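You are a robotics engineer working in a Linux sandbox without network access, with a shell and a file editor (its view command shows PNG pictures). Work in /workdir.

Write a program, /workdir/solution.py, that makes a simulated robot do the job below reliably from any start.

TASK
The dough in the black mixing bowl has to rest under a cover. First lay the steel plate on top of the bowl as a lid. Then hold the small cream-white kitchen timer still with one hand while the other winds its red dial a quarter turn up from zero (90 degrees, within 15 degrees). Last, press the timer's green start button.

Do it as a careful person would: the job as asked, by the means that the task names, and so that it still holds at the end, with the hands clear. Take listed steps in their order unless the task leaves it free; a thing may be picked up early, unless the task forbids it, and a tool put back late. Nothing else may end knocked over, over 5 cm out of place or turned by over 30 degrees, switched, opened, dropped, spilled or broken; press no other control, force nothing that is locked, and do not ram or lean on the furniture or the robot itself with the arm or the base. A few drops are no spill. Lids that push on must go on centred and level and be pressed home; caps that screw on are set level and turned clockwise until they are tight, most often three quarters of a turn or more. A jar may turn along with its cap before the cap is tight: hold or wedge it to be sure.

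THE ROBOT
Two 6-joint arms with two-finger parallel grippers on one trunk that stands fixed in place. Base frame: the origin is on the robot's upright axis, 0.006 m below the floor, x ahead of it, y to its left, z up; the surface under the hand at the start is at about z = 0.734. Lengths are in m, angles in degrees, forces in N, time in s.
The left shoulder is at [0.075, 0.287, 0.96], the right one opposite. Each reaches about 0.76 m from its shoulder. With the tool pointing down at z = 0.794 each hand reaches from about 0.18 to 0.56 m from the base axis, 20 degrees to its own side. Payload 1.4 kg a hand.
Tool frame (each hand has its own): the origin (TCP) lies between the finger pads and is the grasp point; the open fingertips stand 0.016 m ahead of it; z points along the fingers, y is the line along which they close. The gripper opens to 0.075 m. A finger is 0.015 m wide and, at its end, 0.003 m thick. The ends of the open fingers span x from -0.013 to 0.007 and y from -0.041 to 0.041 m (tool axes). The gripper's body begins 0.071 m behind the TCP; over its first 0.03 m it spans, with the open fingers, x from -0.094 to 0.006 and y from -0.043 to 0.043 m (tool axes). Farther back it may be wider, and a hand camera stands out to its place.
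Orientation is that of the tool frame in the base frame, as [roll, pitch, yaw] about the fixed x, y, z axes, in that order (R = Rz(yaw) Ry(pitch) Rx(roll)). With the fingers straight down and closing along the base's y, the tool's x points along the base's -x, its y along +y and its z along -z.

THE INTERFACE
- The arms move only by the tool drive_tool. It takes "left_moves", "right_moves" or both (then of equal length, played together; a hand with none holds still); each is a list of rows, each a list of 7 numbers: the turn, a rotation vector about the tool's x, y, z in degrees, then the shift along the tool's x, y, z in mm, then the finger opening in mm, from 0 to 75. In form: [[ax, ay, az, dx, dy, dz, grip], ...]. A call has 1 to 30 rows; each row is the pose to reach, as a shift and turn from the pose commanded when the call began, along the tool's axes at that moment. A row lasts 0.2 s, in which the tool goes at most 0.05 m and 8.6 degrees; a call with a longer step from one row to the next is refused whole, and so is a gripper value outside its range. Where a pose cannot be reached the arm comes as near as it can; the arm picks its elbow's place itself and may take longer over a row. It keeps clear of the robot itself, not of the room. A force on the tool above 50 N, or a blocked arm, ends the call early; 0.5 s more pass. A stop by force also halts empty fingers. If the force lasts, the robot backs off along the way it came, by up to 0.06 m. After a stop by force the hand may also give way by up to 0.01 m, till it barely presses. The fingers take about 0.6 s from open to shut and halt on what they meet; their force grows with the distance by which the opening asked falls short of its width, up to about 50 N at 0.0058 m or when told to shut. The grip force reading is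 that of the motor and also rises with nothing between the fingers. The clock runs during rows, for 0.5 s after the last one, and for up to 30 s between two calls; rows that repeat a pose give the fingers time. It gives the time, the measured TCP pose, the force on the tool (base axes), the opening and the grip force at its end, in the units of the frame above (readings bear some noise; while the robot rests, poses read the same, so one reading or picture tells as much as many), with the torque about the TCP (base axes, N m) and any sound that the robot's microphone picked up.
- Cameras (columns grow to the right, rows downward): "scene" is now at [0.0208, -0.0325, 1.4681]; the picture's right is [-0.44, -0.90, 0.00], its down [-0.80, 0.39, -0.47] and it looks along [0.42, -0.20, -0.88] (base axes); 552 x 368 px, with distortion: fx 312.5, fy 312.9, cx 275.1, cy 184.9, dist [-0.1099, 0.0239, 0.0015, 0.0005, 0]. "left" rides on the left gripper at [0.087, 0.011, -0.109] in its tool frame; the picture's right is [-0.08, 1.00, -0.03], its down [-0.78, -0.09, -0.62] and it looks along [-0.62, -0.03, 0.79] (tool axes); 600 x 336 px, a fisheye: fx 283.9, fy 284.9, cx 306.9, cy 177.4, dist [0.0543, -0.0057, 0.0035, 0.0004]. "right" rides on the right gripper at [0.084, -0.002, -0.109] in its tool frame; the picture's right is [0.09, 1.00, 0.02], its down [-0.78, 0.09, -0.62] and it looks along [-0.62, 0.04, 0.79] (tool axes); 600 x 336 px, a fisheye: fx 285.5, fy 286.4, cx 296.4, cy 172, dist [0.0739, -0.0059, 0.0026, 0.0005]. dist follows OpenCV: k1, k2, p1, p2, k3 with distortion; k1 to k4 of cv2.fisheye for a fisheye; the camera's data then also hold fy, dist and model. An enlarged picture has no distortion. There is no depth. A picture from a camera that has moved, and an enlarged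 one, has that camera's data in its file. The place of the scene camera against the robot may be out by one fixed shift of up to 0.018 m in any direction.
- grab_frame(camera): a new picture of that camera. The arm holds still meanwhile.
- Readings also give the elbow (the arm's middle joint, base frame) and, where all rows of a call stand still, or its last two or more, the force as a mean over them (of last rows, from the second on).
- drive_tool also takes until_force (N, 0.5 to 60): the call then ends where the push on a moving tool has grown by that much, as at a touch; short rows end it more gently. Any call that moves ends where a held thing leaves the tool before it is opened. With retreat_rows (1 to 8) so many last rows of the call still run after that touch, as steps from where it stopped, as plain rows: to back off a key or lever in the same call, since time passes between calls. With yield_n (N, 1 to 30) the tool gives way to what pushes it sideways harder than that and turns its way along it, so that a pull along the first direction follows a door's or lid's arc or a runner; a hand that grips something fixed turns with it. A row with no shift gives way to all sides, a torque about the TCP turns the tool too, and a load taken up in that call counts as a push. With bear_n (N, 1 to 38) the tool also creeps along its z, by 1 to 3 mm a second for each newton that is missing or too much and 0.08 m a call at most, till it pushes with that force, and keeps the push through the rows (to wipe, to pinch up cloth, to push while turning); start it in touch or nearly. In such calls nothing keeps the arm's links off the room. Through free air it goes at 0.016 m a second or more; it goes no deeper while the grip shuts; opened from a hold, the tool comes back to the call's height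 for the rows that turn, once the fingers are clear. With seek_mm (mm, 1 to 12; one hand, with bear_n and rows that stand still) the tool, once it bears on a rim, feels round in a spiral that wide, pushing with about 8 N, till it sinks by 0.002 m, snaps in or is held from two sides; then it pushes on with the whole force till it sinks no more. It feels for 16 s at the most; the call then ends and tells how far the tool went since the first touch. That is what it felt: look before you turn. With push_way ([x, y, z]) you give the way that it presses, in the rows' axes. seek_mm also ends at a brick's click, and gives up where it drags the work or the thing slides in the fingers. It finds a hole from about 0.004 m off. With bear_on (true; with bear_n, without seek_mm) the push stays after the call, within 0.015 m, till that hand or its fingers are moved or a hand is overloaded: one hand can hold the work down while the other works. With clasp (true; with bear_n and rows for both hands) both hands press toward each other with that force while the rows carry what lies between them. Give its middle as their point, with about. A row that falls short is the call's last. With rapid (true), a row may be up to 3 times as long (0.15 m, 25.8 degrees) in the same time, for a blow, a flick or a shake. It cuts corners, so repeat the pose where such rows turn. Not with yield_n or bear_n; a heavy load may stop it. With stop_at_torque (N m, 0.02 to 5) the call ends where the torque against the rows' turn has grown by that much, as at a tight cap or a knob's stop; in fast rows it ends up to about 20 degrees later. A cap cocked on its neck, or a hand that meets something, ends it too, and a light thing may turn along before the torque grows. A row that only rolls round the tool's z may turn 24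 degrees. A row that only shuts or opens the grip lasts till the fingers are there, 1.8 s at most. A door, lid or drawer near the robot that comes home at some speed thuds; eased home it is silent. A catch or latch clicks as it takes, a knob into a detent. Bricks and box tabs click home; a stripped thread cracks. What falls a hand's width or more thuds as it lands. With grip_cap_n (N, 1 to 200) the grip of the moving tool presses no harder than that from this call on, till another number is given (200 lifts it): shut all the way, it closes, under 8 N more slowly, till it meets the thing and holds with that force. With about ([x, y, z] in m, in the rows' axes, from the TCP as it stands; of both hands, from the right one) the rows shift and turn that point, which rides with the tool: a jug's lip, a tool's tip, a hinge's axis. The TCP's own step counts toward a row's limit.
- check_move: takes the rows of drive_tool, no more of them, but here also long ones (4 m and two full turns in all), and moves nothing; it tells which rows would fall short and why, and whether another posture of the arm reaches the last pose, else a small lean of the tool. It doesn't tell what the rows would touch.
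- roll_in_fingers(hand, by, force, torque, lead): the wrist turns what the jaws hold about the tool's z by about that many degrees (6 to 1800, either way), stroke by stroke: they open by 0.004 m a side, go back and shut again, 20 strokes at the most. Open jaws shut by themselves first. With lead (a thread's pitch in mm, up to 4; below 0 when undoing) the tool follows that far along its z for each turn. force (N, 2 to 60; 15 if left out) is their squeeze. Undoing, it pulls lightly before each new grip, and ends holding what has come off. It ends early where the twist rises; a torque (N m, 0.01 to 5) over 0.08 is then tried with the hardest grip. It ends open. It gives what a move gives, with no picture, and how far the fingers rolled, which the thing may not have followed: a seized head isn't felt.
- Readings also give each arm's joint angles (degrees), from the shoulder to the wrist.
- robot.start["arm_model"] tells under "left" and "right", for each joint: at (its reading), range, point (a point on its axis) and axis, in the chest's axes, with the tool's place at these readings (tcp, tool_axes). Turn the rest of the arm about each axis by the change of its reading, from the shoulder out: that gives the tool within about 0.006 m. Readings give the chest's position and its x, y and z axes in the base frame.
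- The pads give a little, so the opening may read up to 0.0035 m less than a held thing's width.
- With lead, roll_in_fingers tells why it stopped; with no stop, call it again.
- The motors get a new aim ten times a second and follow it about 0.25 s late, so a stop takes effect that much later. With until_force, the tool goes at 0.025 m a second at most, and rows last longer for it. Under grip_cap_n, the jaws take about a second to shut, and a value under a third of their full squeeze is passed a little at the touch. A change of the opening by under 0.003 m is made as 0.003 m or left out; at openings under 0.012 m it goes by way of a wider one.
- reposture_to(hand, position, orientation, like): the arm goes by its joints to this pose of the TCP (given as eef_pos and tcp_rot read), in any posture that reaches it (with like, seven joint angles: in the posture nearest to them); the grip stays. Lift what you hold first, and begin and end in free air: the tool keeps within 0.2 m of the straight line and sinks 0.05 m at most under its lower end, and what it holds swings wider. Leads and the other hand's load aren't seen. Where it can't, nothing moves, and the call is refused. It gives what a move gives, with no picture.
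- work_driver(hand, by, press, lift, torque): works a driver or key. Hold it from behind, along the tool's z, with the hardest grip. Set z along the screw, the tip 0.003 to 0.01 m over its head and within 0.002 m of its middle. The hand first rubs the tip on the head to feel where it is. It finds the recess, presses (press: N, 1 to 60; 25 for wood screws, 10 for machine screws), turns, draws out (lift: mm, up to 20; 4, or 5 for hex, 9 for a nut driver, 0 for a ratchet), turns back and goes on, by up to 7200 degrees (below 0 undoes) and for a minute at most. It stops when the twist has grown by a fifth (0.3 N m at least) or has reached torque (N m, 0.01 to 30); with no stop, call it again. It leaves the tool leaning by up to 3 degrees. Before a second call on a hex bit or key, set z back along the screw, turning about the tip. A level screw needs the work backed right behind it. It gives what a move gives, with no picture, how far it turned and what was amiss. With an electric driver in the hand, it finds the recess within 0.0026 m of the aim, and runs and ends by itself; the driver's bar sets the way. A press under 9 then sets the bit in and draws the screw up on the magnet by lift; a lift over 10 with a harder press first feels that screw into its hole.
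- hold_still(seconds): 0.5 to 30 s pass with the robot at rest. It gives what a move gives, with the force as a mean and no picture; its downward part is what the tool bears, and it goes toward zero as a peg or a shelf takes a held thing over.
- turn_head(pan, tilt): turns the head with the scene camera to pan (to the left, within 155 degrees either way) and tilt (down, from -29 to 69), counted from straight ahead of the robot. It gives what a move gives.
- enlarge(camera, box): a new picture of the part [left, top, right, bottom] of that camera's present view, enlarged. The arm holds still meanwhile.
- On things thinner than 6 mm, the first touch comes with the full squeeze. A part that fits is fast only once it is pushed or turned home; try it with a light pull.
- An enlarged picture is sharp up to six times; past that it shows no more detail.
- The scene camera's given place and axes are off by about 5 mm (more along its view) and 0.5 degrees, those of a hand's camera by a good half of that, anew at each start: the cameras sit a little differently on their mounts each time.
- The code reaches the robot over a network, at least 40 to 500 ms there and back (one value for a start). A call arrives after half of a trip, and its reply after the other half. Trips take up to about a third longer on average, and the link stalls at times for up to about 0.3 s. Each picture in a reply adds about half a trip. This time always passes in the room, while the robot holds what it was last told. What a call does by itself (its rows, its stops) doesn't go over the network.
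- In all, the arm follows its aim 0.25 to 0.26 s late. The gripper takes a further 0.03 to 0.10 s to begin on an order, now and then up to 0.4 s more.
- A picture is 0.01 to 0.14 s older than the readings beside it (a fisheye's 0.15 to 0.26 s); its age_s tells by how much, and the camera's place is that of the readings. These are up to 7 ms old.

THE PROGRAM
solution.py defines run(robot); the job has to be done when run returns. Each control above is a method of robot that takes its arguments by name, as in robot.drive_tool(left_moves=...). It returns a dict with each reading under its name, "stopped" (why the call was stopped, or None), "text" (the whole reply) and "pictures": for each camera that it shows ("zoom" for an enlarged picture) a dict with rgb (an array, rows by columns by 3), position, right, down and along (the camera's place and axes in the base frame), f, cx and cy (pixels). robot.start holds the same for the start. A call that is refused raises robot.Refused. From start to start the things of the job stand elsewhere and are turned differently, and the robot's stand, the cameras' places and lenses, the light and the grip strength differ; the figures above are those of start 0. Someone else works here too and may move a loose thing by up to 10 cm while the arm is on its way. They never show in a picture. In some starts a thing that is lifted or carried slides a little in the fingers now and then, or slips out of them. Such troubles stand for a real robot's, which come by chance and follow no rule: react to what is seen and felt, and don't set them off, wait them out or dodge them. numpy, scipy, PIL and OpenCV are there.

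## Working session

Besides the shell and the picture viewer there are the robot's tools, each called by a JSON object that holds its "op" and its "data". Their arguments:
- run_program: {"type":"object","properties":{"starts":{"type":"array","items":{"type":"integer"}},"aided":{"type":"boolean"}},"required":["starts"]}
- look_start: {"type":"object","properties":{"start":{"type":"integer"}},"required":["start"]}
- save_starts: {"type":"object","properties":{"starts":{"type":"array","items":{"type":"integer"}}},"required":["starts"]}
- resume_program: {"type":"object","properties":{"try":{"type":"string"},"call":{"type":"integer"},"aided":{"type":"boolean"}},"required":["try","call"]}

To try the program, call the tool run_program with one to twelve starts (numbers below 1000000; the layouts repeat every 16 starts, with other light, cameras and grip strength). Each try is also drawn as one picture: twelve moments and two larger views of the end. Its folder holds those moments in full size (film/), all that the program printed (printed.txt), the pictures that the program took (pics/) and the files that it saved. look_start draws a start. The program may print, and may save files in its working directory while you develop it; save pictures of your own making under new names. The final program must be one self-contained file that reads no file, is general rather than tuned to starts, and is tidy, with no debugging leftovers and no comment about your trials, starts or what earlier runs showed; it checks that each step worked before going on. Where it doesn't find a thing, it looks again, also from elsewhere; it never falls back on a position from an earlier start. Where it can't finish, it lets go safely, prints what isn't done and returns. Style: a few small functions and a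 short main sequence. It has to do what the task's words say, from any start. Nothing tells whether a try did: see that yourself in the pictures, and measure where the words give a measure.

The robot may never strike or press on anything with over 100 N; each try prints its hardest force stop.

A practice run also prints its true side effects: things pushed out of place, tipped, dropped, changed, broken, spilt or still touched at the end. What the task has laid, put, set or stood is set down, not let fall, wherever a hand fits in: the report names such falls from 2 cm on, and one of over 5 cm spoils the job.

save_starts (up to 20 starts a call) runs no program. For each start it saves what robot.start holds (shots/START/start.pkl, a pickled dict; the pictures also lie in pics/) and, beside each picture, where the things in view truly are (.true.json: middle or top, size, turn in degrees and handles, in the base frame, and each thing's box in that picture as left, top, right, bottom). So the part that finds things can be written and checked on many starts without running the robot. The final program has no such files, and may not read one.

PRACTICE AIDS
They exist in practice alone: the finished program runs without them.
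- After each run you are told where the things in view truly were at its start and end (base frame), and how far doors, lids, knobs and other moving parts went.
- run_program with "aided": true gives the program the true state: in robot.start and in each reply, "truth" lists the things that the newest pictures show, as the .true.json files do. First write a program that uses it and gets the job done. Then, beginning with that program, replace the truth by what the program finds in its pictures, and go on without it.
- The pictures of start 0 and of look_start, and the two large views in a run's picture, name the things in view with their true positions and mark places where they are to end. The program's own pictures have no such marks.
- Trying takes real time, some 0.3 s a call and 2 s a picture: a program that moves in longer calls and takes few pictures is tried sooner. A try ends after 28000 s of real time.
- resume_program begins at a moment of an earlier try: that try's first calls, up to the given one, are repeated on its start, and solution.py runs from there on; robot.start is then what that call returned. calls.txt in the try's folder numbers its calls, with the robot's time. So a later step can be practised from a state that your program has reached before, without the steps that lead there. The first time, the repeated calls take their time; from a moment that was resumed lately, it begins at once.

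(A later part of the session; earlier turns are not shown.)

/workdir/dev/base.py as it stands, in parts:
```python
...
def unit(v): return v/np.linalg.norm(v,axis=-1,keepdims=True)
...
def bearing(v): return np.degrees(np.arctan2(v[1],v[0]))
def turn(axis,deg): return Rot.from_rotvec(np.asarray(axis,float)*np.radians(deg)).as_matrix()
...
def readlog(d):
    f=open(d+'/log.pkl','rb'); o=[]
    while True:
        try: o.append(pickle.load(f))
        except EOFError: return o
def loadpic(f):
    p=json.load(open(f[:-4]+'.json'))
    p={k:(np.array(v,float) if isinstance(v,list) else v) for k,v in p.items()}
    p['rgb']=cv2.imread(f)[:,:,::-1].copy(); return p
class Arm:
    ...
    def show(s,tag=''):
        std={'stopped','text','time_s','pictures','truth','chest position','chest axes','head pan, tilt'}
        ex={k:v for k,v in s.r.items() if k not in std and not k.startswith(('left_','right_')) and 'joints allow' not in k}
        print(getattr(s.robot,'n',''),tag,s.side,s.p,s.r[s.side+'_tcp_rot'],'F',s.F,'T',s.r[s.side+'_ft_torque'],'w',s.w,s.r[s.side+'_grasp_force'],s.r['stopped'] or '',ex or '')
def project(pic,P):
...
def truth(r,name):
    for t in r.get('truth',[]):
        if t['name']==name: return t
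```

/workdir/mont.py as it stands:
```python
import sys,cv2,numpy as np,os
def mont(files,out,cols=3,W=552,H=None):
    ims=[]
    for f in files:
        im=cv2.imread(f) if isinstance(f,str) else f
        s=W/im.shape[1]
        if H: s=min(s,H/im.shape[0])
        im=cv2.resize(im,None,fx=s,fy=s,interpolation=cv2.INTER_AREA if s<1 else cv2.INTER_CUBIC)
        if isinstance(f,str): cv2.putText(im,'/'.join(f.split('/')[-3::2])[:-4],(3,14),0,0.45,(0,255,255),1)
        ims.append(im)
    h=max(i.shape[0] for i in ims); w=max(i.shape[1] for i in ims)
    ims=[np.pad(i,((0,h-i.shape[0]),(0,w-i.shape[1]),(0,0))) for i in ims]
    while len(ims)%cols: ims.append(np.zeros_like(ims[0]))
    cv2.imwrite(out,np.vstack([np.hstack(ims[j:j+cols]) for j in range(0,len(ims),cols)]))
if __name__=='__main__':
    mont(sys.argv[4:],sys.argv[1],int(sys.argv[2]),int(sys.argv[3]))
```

View /workdir/pics/a.png

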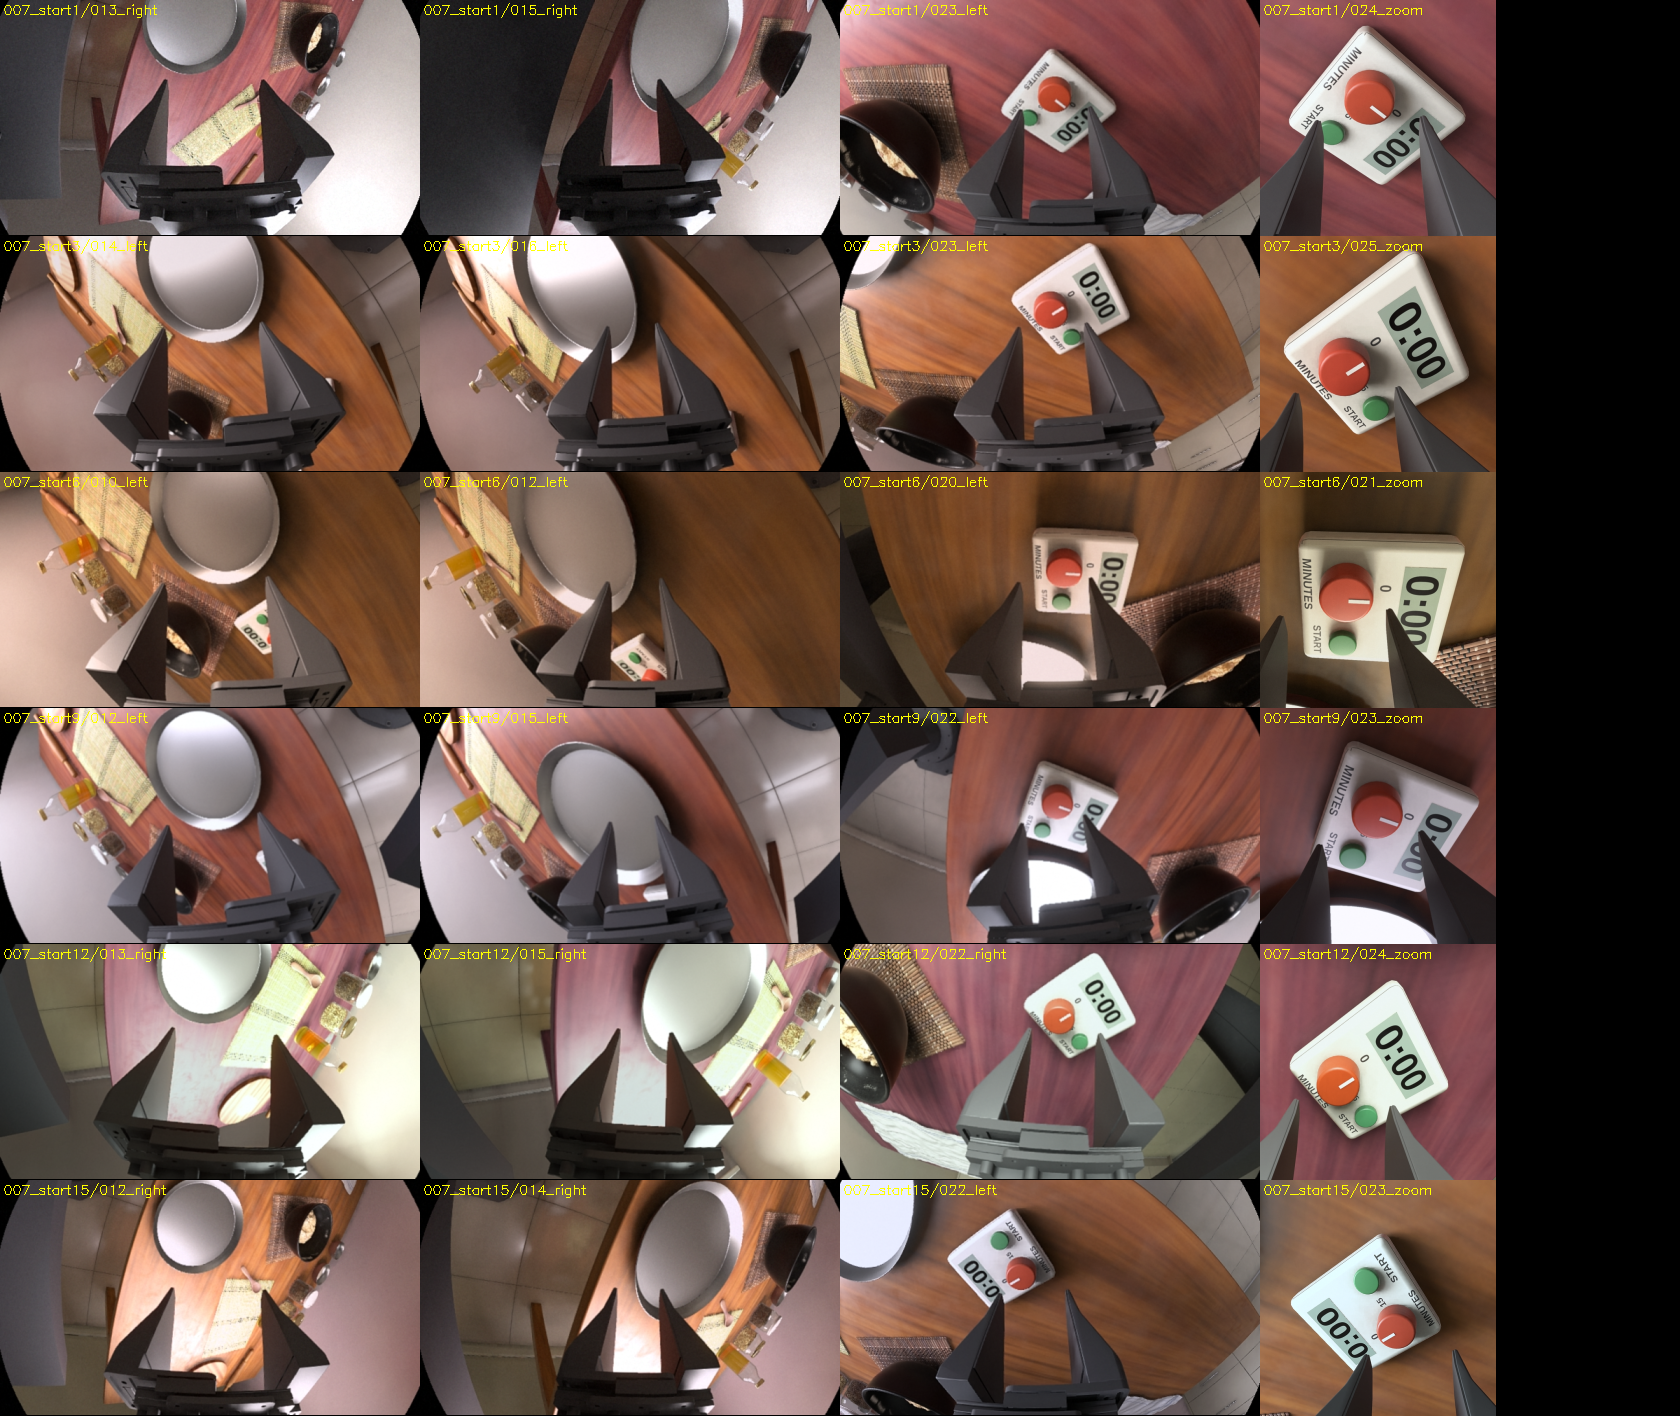

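```bash
cd /workdir && cat > dev/see.py <<'EOF'
from base import *
from scipy import ndimage, signal, optimize
RNG=np.random.default_rng(0)

def lookup(image,uv):
    flat=uv.reshape(-1,uv.shape[-2],2).astype(np.float32)
    return cv2.remap(image,flat,None,cv2.INTER_LINEAR).reshape(uv.shape[:-1]+image.shape[2:])

def blur(image,s): return cv2.GaussianBlur(image,(0,0),s)

def level_grid(centre,half,step):
    t=np.arange(-half,half+step/2,step)
    return centre+np.stack([*np.meshgrid(t,t,indexing='ij'),np.zeros((len(t),)*2)],-1)

def top_view(pic,grid): return lookup(np.float32(pic['rgb']),project(pic,grid))

def edge_field(rgb,floor=.035):
    tone=np.log(blur(np.float32(rgb),.9)+20)
    g=np.gradient(tone,axis=1)+1j*np.gradient(tone,axis=0)
    return (g*g).sum(-1)/((abs(g)**2).sum(-1)+floor**2)

def rings(pic,z=.8,step=.004):
    centre=pic['position']+pic['along']*(z-pic['position'][2])/pic['along'][2]
    grid=level_grid(centre,.6,step); rgb=top_view(pic,grid); field=edge_field(rgb)
    radii=np.arange(.065,.145,.003)
    k=level_grid(0,.148,step); k=k[...,1]+1j*k[...,0]
    votes=[]
    for r in radii:
        w=np.exp(-((abs(k)-r)/.003)**2)
        votes.append(signal.fftconvolve(field,w*np.exp(-2j*np.angle(k))/w.sum(),'same').real)
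    best=np.max(votes,0); which=np.argmax(votes,0); out=[]
    for i,j in np.argwhere((best==ndimage.maximum_filter(best,21))&(best>.3)):
        r=radii[which[i,j]]
        inside=rgb[np.linalg.norm(grid-grid[i,j],axis=-1)<.85*r]
        v=inside.max(1)+1
        out.append(dict(c=grid[i,j],r=r,vote=best[i,j],sat=np.median(np.ptp(inside,axis=1)/v),con=np.percentile(v,20)/np.percentile(v,90),v=np.percentile(v,20)))
    return sorted(out,key=lambda o:-o['vote'])
EOF
cat > dev/t1.py <<'EOF'
from see import *
import time
np.set_printoptions(precision=3,suppress=True,linewidth=200)
for d in sorted(glob.glob('../runs/007_*')):
    f=sorted(glob.glob(d+'/pics/*.png'))[3:]; log=readlog(d)
    r=[l[3] for l in log if l[1]=='grab_frame'][0]
    for ff in f[1:2]:
        pic=loadpic(ff); t=time.time(); o=rings(pic); s=''
        for x in o[:5]:
            n='-'
            for nm in('steel plate','mixing bowl'):
                T=truth(r,nm); P=np.array([*T['centre'][:2],T['foot_top_z'][1]])
                if np.linalg.norm(project(pic,P)-project(pic,x['c']))<10: n=nm[:5]
            s+=f" |{n} {x['vote']:.2f} s{x['sat']:.2f} c{x['con']:.2f} v{x['v']:.0f}"
        print(d[-7:],s)
print(time.time()-t)
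EOF
cd dev && python3 t1.py; cd ..; python3 -c "
from mont import *
import glob
fs=[]
for k in (2,3,4):
  for s in (1,2,4,6,10,14):
    f=sorted(glob.glob(f'runs/007_start{s}/pics/*.png'))[3:]
    fs+=[cv2.imread(f[k])[:,90:462]]
mont(fs,'pics/a.png',6,270)"
```

```text
_start1  |steel 0.94 s0.02 c0.62 v159 |mixin 0.90 s0.30 c0.16 v39 |mixin 0.78 s0.28 c0.52 v132 |- 0.48 s0.12 c0.40 v101 |- 0.48 s0.03 c0.91 v204
start10  |steel 0.90 s0.06 c0.72 v154 |mixin 0.89 s0.28 c0.16 v40 |- 0.69 s0.31 c0.15 v38 |- 0.56 s0.07 c0.43 v110 |- 0.54 s0.45 c0.30 v71
start12  |steel 0.92 s0.02 c0.80 v202 |mixin 0.90 s0.35 c0.19 v49 |mixin 0.74 s0.23 c0.61 v156 |- 0.56 s0.18 c0.96 v243 |- 0.51 s0.14 c0.47 v115
start14  |steel 0.89 s0.08 c0.71 v176 |mixin 0.88 s0.36 c0.14 v34 |mixin 0.81 s0.35 c0.77 v195 |- 0.55 s0.09 c0.55 v141 |- 0.48 s0.10 c0.88 v147
start15  |steel 0.94 s0.03 c0.62 v150 |mixin 0.90 s0.35 c0.16 v36 |- 0.59 s0.33 c0.84 v214 |- 0.48 s0.42 c0.44 v100 |- 0.46 s0.10 c0.63 v148
_start2  |steel 0.95 s0.01 c1.00 v255 |mixin 0.90 s0.37 c0.17 v40 |- 0.85 s0.32 c0.75 v186 |- 0.59 s0.12 c0.47 v112 |- 0.52 s0.11 c0.43 v108
_start3  |steel 0.96 s0.04 c0.62 v152 |mixin 0.89 s0.39 c0.15 v34 |mixin 0.87 s0.33 c0.80 v192 |- 0.60 s0.11 c0.60 v148 |- 0.54 s0.45 c0.80 v34
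_start4  |steel 0.92 s0.12 c0.64 v135 |mixin 0.91 s0.40 c0.14 v33 |mixin 0.82 s0.36 c0.26 v66 |- 0.59 s0.41 c0.81 v204 |- 0.52 s0.24 c0.38 v86
_start5  |mixin 0.93 s0.34 c0.17 v43 |steel 0.92 s0.07 c0.78 v186 |- 0.80 s0.29 c0.66 v168 |- 0.51 s0.11 c0.42 v107 |- 0.51 s0.05 c0.75 v192
_start6  |steel 0.88 s0.24 c0.87 v127 |mixin 0.85 s0.43 c0.75 v191 |mixin 0.84 s0.51 c0.16 v38 |- 0.52 s0.27 c0.35 v88 |- 0.50 s0.15 c0.91 v230
_start7  |steel 0.92 s0.08 c0.66 v152 |mixin 0.92 s0.39 c0.14 v37 |mixin 0.80 s0.38 c0.24 v62 |- 0.58 s0.28 c0.98 v252 |- 0.47 s0.14 c0.56 v26
_start9  |mixin 0.91 s0.32 c0.14 v32 |steel 0.88 s0.05 c0.80 v142 |- 0.69 s0.33 c0.11 v26 |- 0.58 s0.06 c0.44 v100 |- 0.57 s0.09 c0.42 v91
0.25775790214538574
```

View /workdir/pics/a.png

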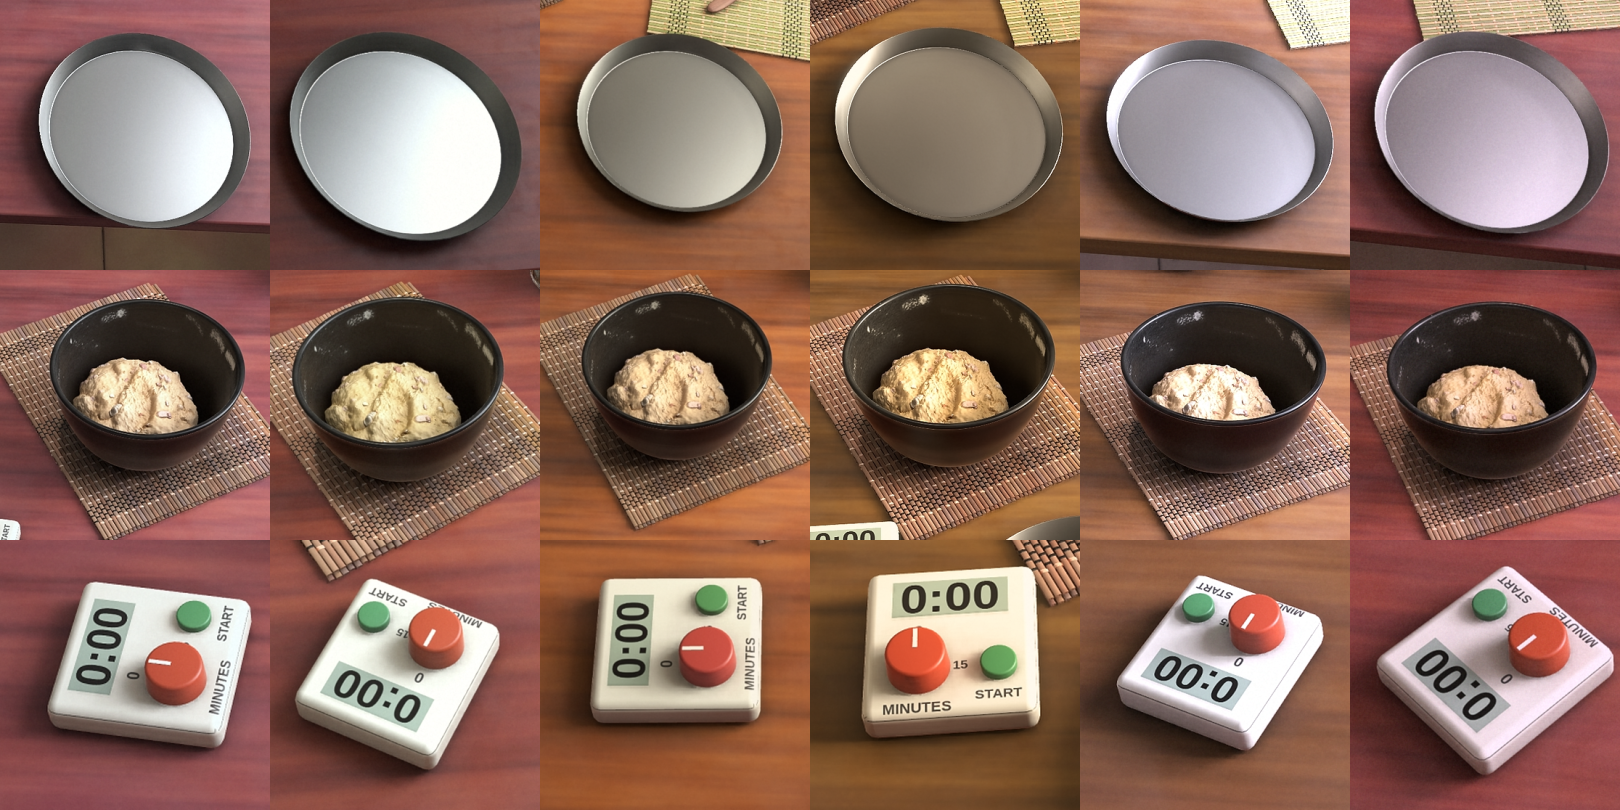

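```bash
cd /workdir && cat >> dev/see.py <<'EOF'

def circle(r=1.,z=0.,lo=-180,hi=180,n=60):
    a=np.radians(np.linspace(lo,hi,n))
    return np.stack([r*np.cos(a),r*np.sin(a),np.full(n,z)],-1)
PLATE=np.array([circle(),circle(.885,-.19)])

def fit_rings(pic,shape,centre,across,along,tilt):
    field=edge_field(pic['rgb'],.02); field=np.float32(np.dstack([field.real,field.imag]))
    field=.4*blur(field,.7)+.3*blur(field,2)+.3*blur(field,5)
    ray=unit(centre-pic['position']); side=unit(np.cross(ray,pic['right']))
    axes=np.array([side*across,np.cross(ray,side)*across,ray*along])
    def pose(x): return centre+x[:,:3]@axes,Rot.from_rotvec(x[:,3:]@np.eye(3)[:2]*tilt,degrees=True).as_matrix()
    def misfit(x):
        c,R=pose(x.T)
        uv=project(pic,c[:,None,None]+np.einsum('nij,rkj->nrki',R,shape))
        t=np.gradient(uv,axis=2)@[1,1j]
        return ((lookup(field,uv)@[1,1j])*np.conj(t/abs(t))**2).real.mean((1,2))
    best=optimize.differential_evolution(misfit,[(-1,1)]*5,strategy='randtobest1bin',popsize=30,recombination=.9,maxiter=150,tol=.002,seed=0,polish=False,vectorized=True,updating='deferred')
    c,R=pose(best.x[None])
    return c[0],R[0],-best.fun
def draw(pic,curves,col=(0,255,0),im=None):
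    im=pic['rgb'][:,:,::-1].copy() if im is None else im
    for p in project(pic,np.reshape(curves,(-1,3))):
        if abs(p).max()<5000: cv2.circle(im,(int(round(p[0]*8)),int(round(p[1]*8))),10,col,-1,cv2.LINE_AA,3)
    return im
EOF
cat > dev/t2.py <<'EOF'
from see import *
import time,sys
sys.path.insert(0,'..'); from mont import mont
np.set_printoptions(precision=1,suppress=True,linewidth=200)
ims=[]
for d in sorted(glob.glob('../runs/007_*')):
    f=sorted(glob.glob(d+'/pics/*.png'))[3:]; log=readlog(d)
    idx=[i for i,l in enumerate(log) if l[1] in('grab_frame','enlarge')]
    s=''
    for k in (2,3,5,6):
        pic=loadpic(f[k]); r=log[idx[k]][3]
        T=truth(r,'mixing bowl' if k==3 else 'steel plate'); P=np.array([*T['centre'][:2],T['foot_top_z'][1]]); rad=np.mean(T['size'][:2])/2
        az=bearing(P-pic['position']); t=time.time()
        shape=rad*(PLATE if k!=3 else circle(1,0,az-95,az+95)[None])
        c,R,sc=fit_rings(pic,shape,P,.04,.05,0 if k<5 else 9)
        if k<5: s+=f" | {sc:.2f} {(c-P)*1000}"
        else:
            side=f[k].split('_')[-1][:-4]; tcp=np.array(log[idx[k]-1][3][side+'_eef_pos'])
            s+=f" | {sc:.2f} {(P-R.T@(c-tcp)-tcp)*1000} {Rot.from_matrix(R).as_rotvec(degrees=True)[:2]}"
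        if k==6: ims.append(draw(pic,c+shape@R.T))
    print(d[-2:],s)
print(time.time()-t)
mont(ims,'../pics/a.png',4,400)
EOF
cd dev && python3 t2.py
```

```text
t1  | 0.78 [-2.8 -5.6 19.6] | 0.83 [ 8.3 -8.1  6.1] | 0.46 [ 9.1 19.1 26.1] [ 3.8 -6.1] | 0.45 [-5.8 -0.4 17.9] [ 1.3 -4.1]
10  | 0.77 [-0.6 -0.4 11.9] | 0.85 [15.4  7.3 -0.9] | 0.48 [ 8.7 -1.7  8.8] [ 0.2 -5.7] | 0.45 [-1.6 -5.9  9.6] [ 0.9 -5. ]
12  | 0.77 [-5.3  3.1 26.1] | 0.84 [ 4.1  0.8 15.4] | 0.47 [10.9  8.2 12. ] [ 2.6 -3.3] | 0.46 [ 1.  -2.   3.7] [ 0.8 -1. ]
14  | 0.74 [ 0.7 -2.   9.3] | 0.82 [-0.7 -5.   4.6] | 0.57 [ -3.4 -10.1   6.5] [-1.4  2.3] | 0.52 [-7.9 -8.7  4.5] [-0.9  3.2]
15  | 0.77 [-1.1 -1.8  5.5] | 0.81 [ 0.5 -2.6 -3.6] | 0.71 [ 7.1 -2.2  8.3] [-0.3 -2.8] | 0.66 [-2.   1.   2.4] [ 0.3 -0.6]
t2  | 0.75 [-5.2  6.5 15.5] | 0.83 [4.9 5.8 1.1] | 0.49 [ 5.9  5.5 -4.7] [-1.9 -2.4] | 0.51 [35.  26.6 -5.7] [-2.5 -1. ]
t3  | 0.76 [-6.5 -2.  15. ] | 0.84 [ 5.1 -5.3  5.6] | 0.54 [10.9 -4.6  4.8] [-1.5  0.3] | 0.45 [ 7.6 -2.5  2.4] [-0.8  1.1]
t4  | 0.79 [ 1.8  1.1 23.7] | 0.84 [10.4  0.9 13.1] | 0.52 [ -1.7 -26.7  15.6] [-3.1  0. ] | 0.56 [-11.5 -15.    4.2] [-0.3  2.8]
t5  | 0.77 [-10.1   8.   27.9] | 0.84 [-0.4  8.9 11.7] | 0.50 [ 5.9 33.9 24.4] [8.6 0. ] | 0.52 [-8.9  4.5 10.7] [4.5 3.5]
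t6  | 0.73 [ 2.9 -0.5 21.1] | 0.85 [18.4  0.3  6.2] | 0.50 [12.8  1.9  3.9] [-2.2 -4.2] | 0.39 [-37.5  27.3 -24.4] [2.2 4.8]
t7  | 0.78 [-2.6 -1.4 19.2] | 0.82 [-3.7 -4.8 15.3] | 0.63 [16.5 -9.8  3.7] [-1.5 -6.9] | 0.63 [  8.6 -12.4   2.2] [-2.  -4.7]
t9  | 0.79 [-6.7 -0.2 15.9] | 0.84 [-4.7 -0.  12.8] | 0.71 [ 2.3 -9.3  7.7] [-0.2 -2. ] | 0.59 [-0.  -9.2  6.9] [ 0.6 -0.8]
0.14772319793701172
```

View /workdir/pics/a.png

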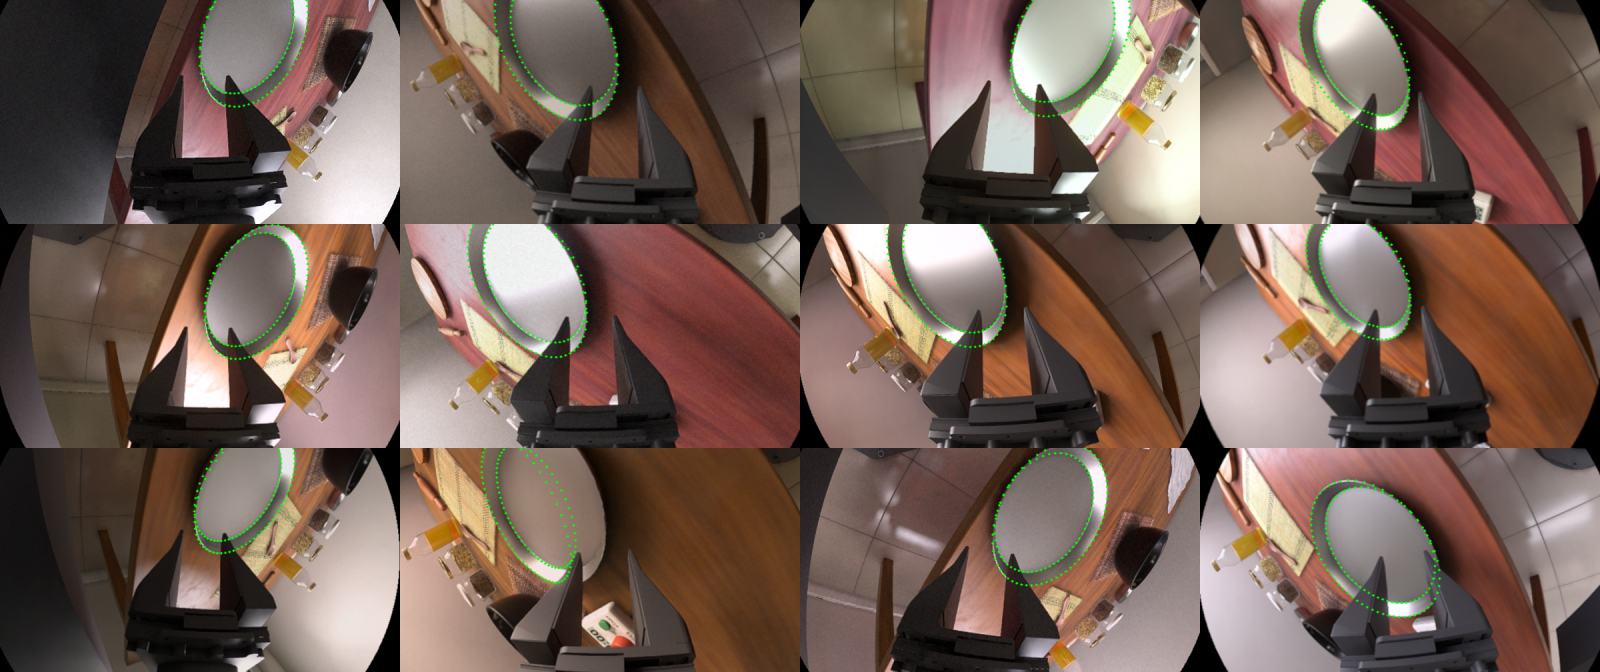

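```bash
cd /workdir && cat > dev/t3.py <<'EOF'
from see import *
import time,sys
sys.path.insert(0,'..'); from mont import mont
np.set_printoptions(precision=3,suppress=True,linewidth=200)
ims=[]
for d in sorted(glob.glob('../runs/007_*')):
    f=sorted(glob.glob(d+'/pics/*.png'))[3:]; log=readlog(d)
    idx=[i for i,l in enumerate(log) if l[1] in('grab_frame','enlarge')]
    k=2
    pic=loadpic(f[k]); r=log[idx[k]][3]
    T=truth(r,'steel plate'); P=np.array([*T['centre'][:2],T['foot_top_z'][1]]); rad=np.mean(T['size'][:2])/2
    c,R,sc=fit_rings(pic,rad*PLATE,P,.04,.05,0)
    tone=np.log(blur(np.float32(pic['rgb']),1.)+20)
    g=np.gradient(tone,axis=1)+1j*np.gradient(tone,axis=0); g=(g*g).sum(-1); g=g/(abs(g)+1e-4)**.7
    field=blur(np.float32(np.dstack([g.real,g.imag])),.7)
    def shape(x):
        s=np.array([circle(n=200),circle(x[3],x[4],n=200)])*rad
        E=np.array([[1+x[5],x[6],0],[x[6],1-x[5],0],[0,0,1]])
        return c+x[:3]*.1+(c-pic['position'])*x[7]+s@E@turn(UP,T['yaw']).T
    def mis(x):
        uv=project(pic,shape(x)); t=np.gradient(uv,axis=1)@[1,1j]
        return ((lookup(field,uv)@[1,1j])*np.conj(t/abs(t))**2).real.mean()+x[2]**2*100
    b=optimize.minimize(mis,[0,0,0,.885,-.19,0,0,0],method='Nelder-Mead',options=dict(initial_simplex=np.array([0,0,0,.885,-.19,0,0,0])+np.vstack([np.zeros(8),np.eye(8)*.006]),maxiter=3000))
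    print(d[-2:],b.x,b.fun)
    if d[-2:] in('t6','t3'): ims.append(draw(pic,shape(b.x)[:,::5])[:,60:500])
mont(ims,'../pics/a.png',2,800)
EOF
cd dev && python3 t3.py
```

```text
t1 [-0.003  0.006  0.001  0.891 -0.167 -0.     0.     0.003] -0.5044734603774542
10 [-0.004  0.    -0.     0.89  -0.175 -0.005  0.007  0.001] -0.4864942492568076
12 [-0.006  0.008  0.002  0.893 -0.17   0.001  0.     0.005] -0.5366234752162914
14 [-0.01   0.011  0.     0.888 -0.158 -0.     0.     0.004] -0.4871577861318699
15 [-0.005  0.008 -0.     0.894 -0.167 -0.002  0.001  0.003] -0.5261093246542339
t2 [-0.005  0.005  0.001  0.892 -0.169  0.001 -0.001  0.003] -0.5498528310209798
t3 [-0.003  0.008 -0.001  0.892 -0.165 -0.001 -0.002  0.001] -0.5368860480060558
t4 [-0.005  0.006  0.001  0.888 -0.156 -0.005  0.001  0.003] -0.5033449432285327
t5 [-0.009  0.005 -0.001  0.883 -0.161  0.001  0.     0.   ] -0.48123089761039783
t6 [ 0.001 -0.001 -0.     0.881 -0.156  0.001  0.002 -0.   ] -0.4387221660322491
t7 [-0.003  0.005  0.001  0.889 -0.159 -0.001 -0.002  0.001] -0.4524258965702444
t9 [-0.001 -0.    -0.001  0.887 -0.168  0.001 -0.005 -0.001] -0.4658820871088284
```

View /workdir/pics/a.png

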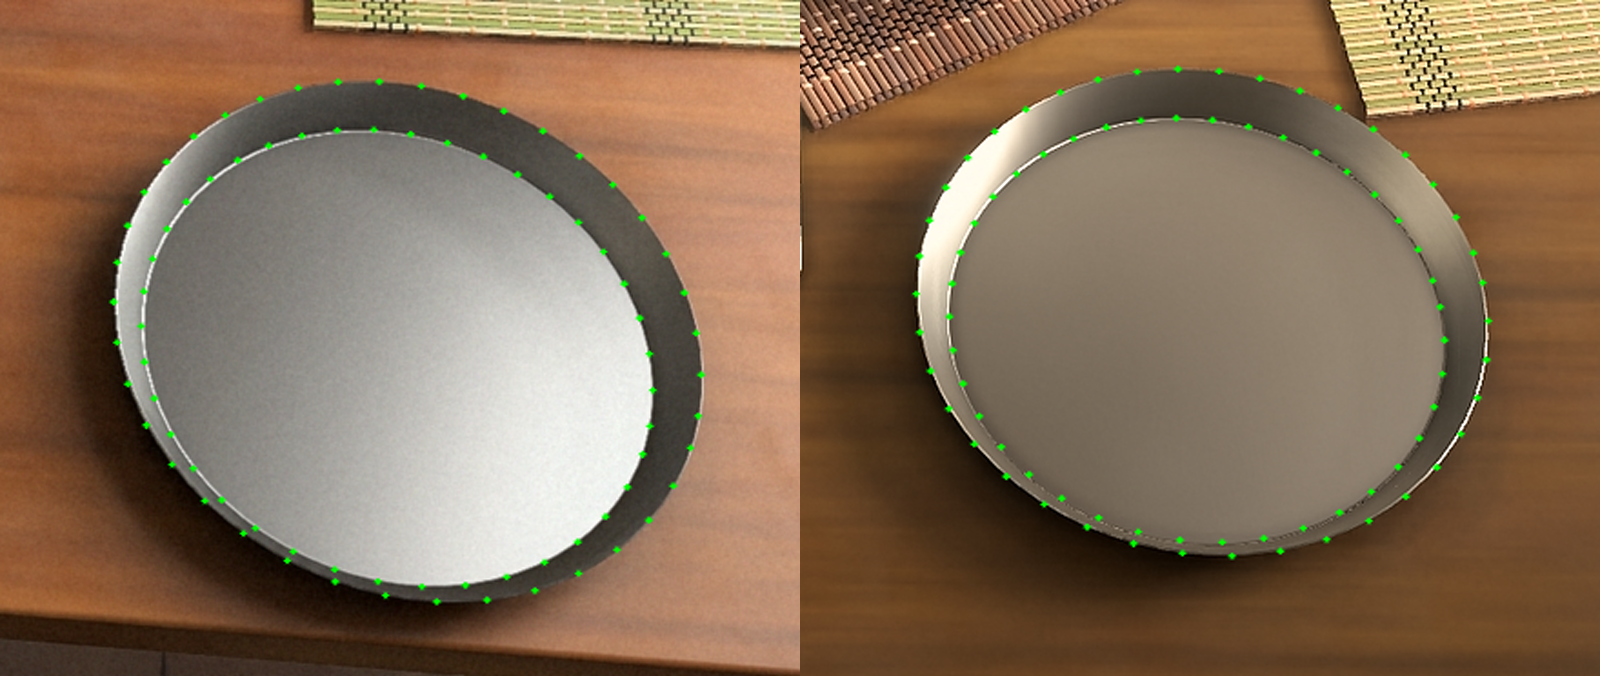

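```bash
cd /workdir && sed -i 's/circle(.885,-.19)/circle(.89,-.167)/' dev/see.py && cat >> dev/see.py <<'EOF'

def redness(rgb): return (rgb[...,0]-rgb[...,1])/(rgb[...,0]+rgb[...,1]+20)
def paleness(rgb): return rgb.min(-1)/(rgb.max(-1)+20)

def spot_knobs(pic,centre,half):
    step=.002
    grid=level_grid(centre,half,step); rgb=top_view(pic,grid)
    red=blur(redness(rgb),1.5); white=blur(rgb.min(-1),.7)
    way,span=[a.ravel() for a in np.meshgrid(np.exp(1j*np.radians(np.arange(0,360,3))),np.arange(.026,.06,.001)/step)]
    ring=np.exp(1j*np.radians(np.arange(0,360,15)))
    def at(image,z): return lookup(image,np.stack([z.imag,z.real],-1))
    best=(0,None,None)
    for i,j in np.argwhere((red==ndimage.minimum_filter(red,15))&(red<-.06)):
        near=np.linalg.norm(grid-grid[i,j],axis=-1)<.016
        i,j=ndimage.center_of_mass(near&(red<.5*red[i,j]))
        b=i+1j*j; d=(b+way*span)[:,None]; s=span[:,None]
        level=np.percentile(at(white,b+7*ring[None]),70)+1
        core=np.hstack([d+.28*s*ring,d+.14*s*ring])
        around=np.hstack([d+.55*s*ring,b+.38*s*ring[::2]])
        score=at(red,core).mean(1)*(np.minimum(at(white,around)/level,.8).mean(1)-at(white,core).mean(1)/level).clip(0)
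        k=score.argmax()
        if score[k]>best[0]:
            best=(score[k],*[grid[0,0]+[z.real*step,z.imag*step,0] for z in(d[k,0],b)])
    return best

FACE=level_grid(np.array([.38,.42,0]),1.05,.015)
def knob(x,radius,height,eye):
    k=eye[2]/(eye[2]-height)
    foot=np.array([x,0.]); shift=(foot-eye[:2])*(k-1)
    p=FACE[...,:2]-foot
    t=np.clip(p@shift/(shift@shift+1e-9),0,1)
    return radius*(1+t*(k-1))-np.linalg.norm(p-t[...,None]*shift,axis=-1)

def fit_timer(pic,dial,button,span,ink=None,tilt=5,height=.45,free=False):
    eye=pic['position']
    def rescale(k): return eye+(dial-eye)*(k+height*span/2/(dial-eye)[2]),eye+(button-eye)*(k+height*span/8/(dial-eye)[2])
    k=optimize.brentq(lambda k:np.linalg.norm(np.subtract(*rescale(k))[:2])-span,.3,3)
    d,b=rescale(k); o=d-UP*height*span/2; R0=turn(UP,bearing(b-d))
    rgb=np.float32(pic['rgb']); px=span*pic['f']/((o-eye)@pic['along'])
    green=np.log(blur(rgb[...,1],.7)+10)
    paper=ndimage.grey_closing(green,int(.12*px)|1)
    layers=np.dstack([redness(blur(rgb,.8)),np.clip((paper-green-.1)/.4,0,1),paper])
    def pose(x): return o+x[:3]*.01,Rot.from_rotvec(x[3:6],degrees=True).as_matrix()@R0
    def view(x):
        c,R=pose(x); e=(eye-c)@R/span; h=height+.05*x[6]
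        return lookup(layers,project(pic,c+span*FACE@R.T)),knob(0,RD+.02*x[7],h,e),knob(1,RB+.02*x[8],h*(HB+.05*x[9]),e)
    x=np.zeros(10)
    for soft in(6,3,1.2):
        seen,dm,bm=view(x); plain=np.maximum(dm,bm)<-.04
        white=np.percentile(seen[...,2][plain],75)
        bare=plain&ndimage.binary_erosion(seen[...,2]>white-.5,iterations=3)
        zero=np.median(seen[...,0][bare]); hi=np.median(seen[...,0][dm>.05]); lo=np.median(seen[...,0][bm>.05])
        near=(np.maximum(dm,bm)>-.12)&(dm<.12)
        def misfit(x):
            seen,dm,bm=view(x)
            hue=np.interp(seen[...,0]-zero,[min(lo-zero,-.15)*.7,min(lo-zero,-.15)*.15,(hi-zero)*.2,(hi-zero)*.65],[-1,0,0,1])
            e=[near*(hue-np.clip(dm/.02+.5,0,1)+np.clip(bm/.02+.5,0,1))]
            if ink is not None: e.append(bare*np.nan_to_num(seen[...,1]-ink))
            prior=x[3:]*([1/tilt,1/tilt,0,.3]+[.01 if free else 100]*3)*.3/soft
            return np.concatenate([blur(a,soft)[::3,::3].ravel() for a in e]+[prior])
        for _ in range(6):
            e=misfit(x); J=np.array([(misfit(x+s)-e)/s.sum() for s in np.diag([.02]*3+[.2]*7)]).T
            x=x-np.linalg.lstsq(J,e,rcond=None)[0]
    seen,dm,bm=view(x); mine=np.where(bare,seen[...,1],np.nan)
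    q=1
    if ink is not None:
        ok=np.isfinite(mine+ink); q=np.corrcoef(mine[ok],ink[ok])[0,1]
    return *pose(x),x,mine,q,(seen,dm,bm)
RD,RB,HB=.37,.2,.25
EOF
cat > dev/t4.py <<'EOF'
from see import *
import time,sys
sys.path.insert(0,'..'); from mont import mont
np.set_printoptions(precision=1,suppress=True,linewidth=220)
ims=[]
def vis(v,mine,ink):
    seen,dm,bm=v
    im=np.dstack([np.nan_to_num(ink,nan=.2),np.nan_to_num(mine,nan=.2),abs(seen[...,0])*2]); im[(abs(dm)<.008)|(abs(bm)<.008)]=1
    return np.uint8(im.clip(0,1)*255)
for d in sorted(glob.glob('../runs/007_*')):
    f=sorted(glob.glob(d+'/pics/*.png'))[3:]; log=readlog(d)
    idx=[i for i,l in enumerate(log) if l[1] in('grab_frame','enlarge')]
    r=log[idx[0]][3]; T=truth(r,'kitchen timer'); P=np.array([*truth(r,'timer dial')['centre'][:2],T['foot_top_z'][1]]); span=T['size'][0]*.47
    s0,a,b=spot_knobs(loadpic(f[1]),np.array([.45,.2,.8]),.6)
    pic=loadpic(f[4]); s1,a,b=spot_knobs(pic,a,.08)
    c,R,x,ink,q,v=fit_timer(pic,a,b,span,tilt=.05,free=len(sys.argv)>1); ims.append(vis(v,ink,ink))
    s=f"{s0:.2f} {s1:.2f} {(c-P)*1000} {bearing(R[:,0])-T['yaw']:.1f} h {(.45+.05*x[6])*span/T['size'][2]:.2f} {x[7:]}"
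    h=.45+.05*x[6]
    for k in (7,9):
        t=time.time(); pic=loadpic(f[k]); s2,a,b=spot_knobs(pic,P,.12)
        if a is None: s+=' | none'; ims.append(ims[-1]*0); continue
        c,R,x,mine,q,v=fit_timer(pic,a,b,span,ink,height=h,free=len(sys.argv)>1); ims.append(vis(v,mine,ink))
        side=f[7].split('_')[-1][:-4]; tcp=np.array(log[idx[min(k,8)]-1][3][side+'_eef_pos']); E=R@turn(UP,-T['yaw']+1.3)
        s+=f" | {s2:.2f} q{q:.2f} {(P-E.T@(c-tcp)-tcp)*1000} {Rot.from_matrix(E).as_rotvec(degrees=True)}"+(f"{x[6:]}" if k==9 else '')
    print(d[-2:],s)
print(time.time()-t)
mont(ims,'../pics/a.png',9,170)
EOF
cd dev && python3 t4.py free
```

```text
t1 0.14 0.15 [ 4.9 -6.9  7.9] -1.5 h 0.67 [0.3 1.  0.2] | 0.17 q0.91 [-0.8 -0.1  9.1] [-0.1  0.9  0.6] | 0.14 q0.87 [-0.9  1.8 11.8] [ 2.  -0.3  1. ][0.1 0.8 0.1 1.5]
10 0.09 0.10 [ -9.2 -21.2  38.8] -5.8 h 0.80 [-1.9  0.9 -2.8] | 0.10 q0.37 [-40.4  77.9  13.1] [39.4 16.2  2.8] | 0.13 q0.09 [21.1 -7.5 15.4] [ -1.1 -18.5 -12.4][ 21.2  -2.9   2.3 -10. ]
12 0.07 0.12 [ 20.7  -0.6 -14.6] -3.7 h 0.74 [ 0.8  1.6 -1.2] | 0.10 q0.93 [-4.8 -4.3  9.2] [ 0.3  2.6 -0.9] | 0.13 q0.95 [-2.9 -2.3  6.6] [ 0.1  2.5 -0.6][-1.2  1.4  1.3  2.4]
14 0.12 0.14 [13.1 -1.7 -9.4] -2.3 h 0.68 [0.4 1.  0.7] | 0.11 q0.91 [-0.8 -2.4  1.8] [-0.6  2.6  3. ] | 0.13 q0.97 [-1.1 -0.7 -0.1] [-0.3  3.1  2.8][-0.3  0.5  0.8  1.8]
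15 0.11 0.14 [ 14.9  -0.5 -28.2] 0.4 h 0.70 [ 0.8  1.3 -1.1] | 0.13 q0.94 [-6.1  8.9  9.5] [-1.7 -3.1  0.9] | 0.12 q0.99 [-3.6  9.1  9.6] [-2.  -4.1  0.9][ 0.3  0.8  1.6 -2.1]
 ** On entry to DLASCL parameter number  4 had an illegal value
 ** On entry to DLASCL parameter number  4 had an illegal value
numpy/_core/fromnumeric.py:3860: RuntimeWarning: Mean of empty slice.
  return _methods._mean(a, axis=axis, dtype=dtype,
numpy/_core/_methods.py:144: RuntimeWarning: invalid value encountered in divide
  ret = ret.dtype.type(ret / rcount)
Traceback (most recent call last):
  File "/workdir/dev/t4.py", line 22, in <module>
    c,R,x,mine,q,v=fit_timer(pic,a,b,span,ink,height=h,free=len(sys.argv)>1); ims.append(vis(v,mine,ink))
                   ~~~~~~~~~^^^^^^^^^^^^^^^^^^^^^^^^^^^^^^^^^^^^^^^^^^^^^^^^
  File "/workdir/dev/see.py", line 125, in fit_timer
    x=x-np.linalg.lstsq(J,e,rcond=None)[0]
        ~~~~~~~~~~~~~~~^^^^^^^^^^^^^^^^
numpy.linalg.LinAlgError: SVD did not converge in Linear Least Squares
```

View /workdir/pics/a.png

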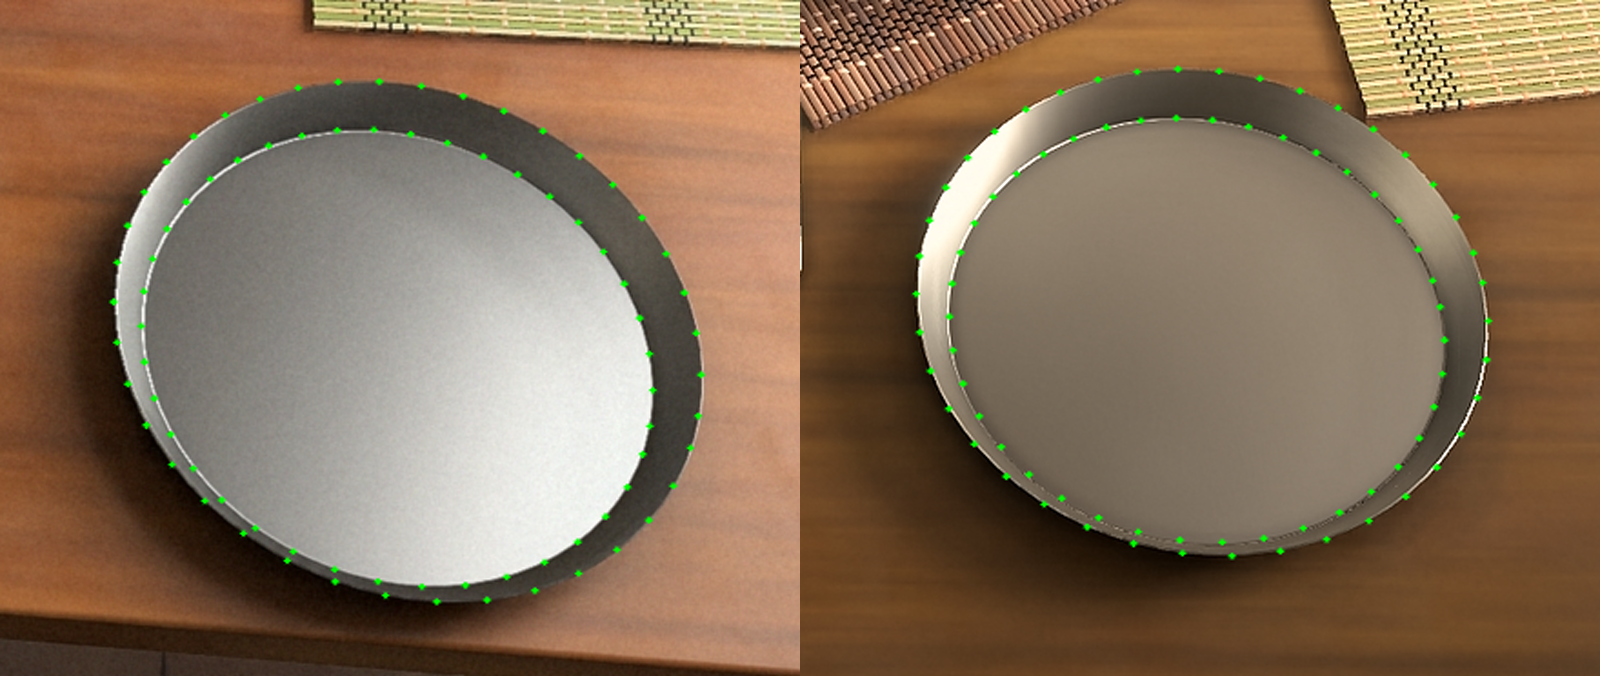

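```bash
cd /workdir/dev && cat > t5.py <<'EOF'
from see import *
import sys
sys.path.insert(0,'..'); from mont import mont
ims=[]
for d in ('6','3'):
    d='../runs/007_start'+d
    f=sorted(glob.glob(d+'/pics/*.png'))[3:]; log=readlog(d)
    idx=[i for i,l in enumerate(log) if l[1] in('grab_frame','enlarge')]
    r=log[idx[0]][3]; T=truth(r,'kitchen timer'); P=np.array([*T['centre'][:2],T['foot_top_z'][1]])
    if not ims:
        g=level_grid(np.zeros(3),.8,.002)[...,[1,0,2]]*[1,-1,1]
        im=np.uint8(top_view(loadpic(f[4]),P+T['size'][0]*g@turn(UP,T['yaw']).T))[:,:,::-1].copy()
        ims.append(im)
    else: ims.append(cv2.imread(f[9]))
mont(ims,'../pics/a.png',2,801)
EOF
python3 t5.py
```

```text
(no output)
```

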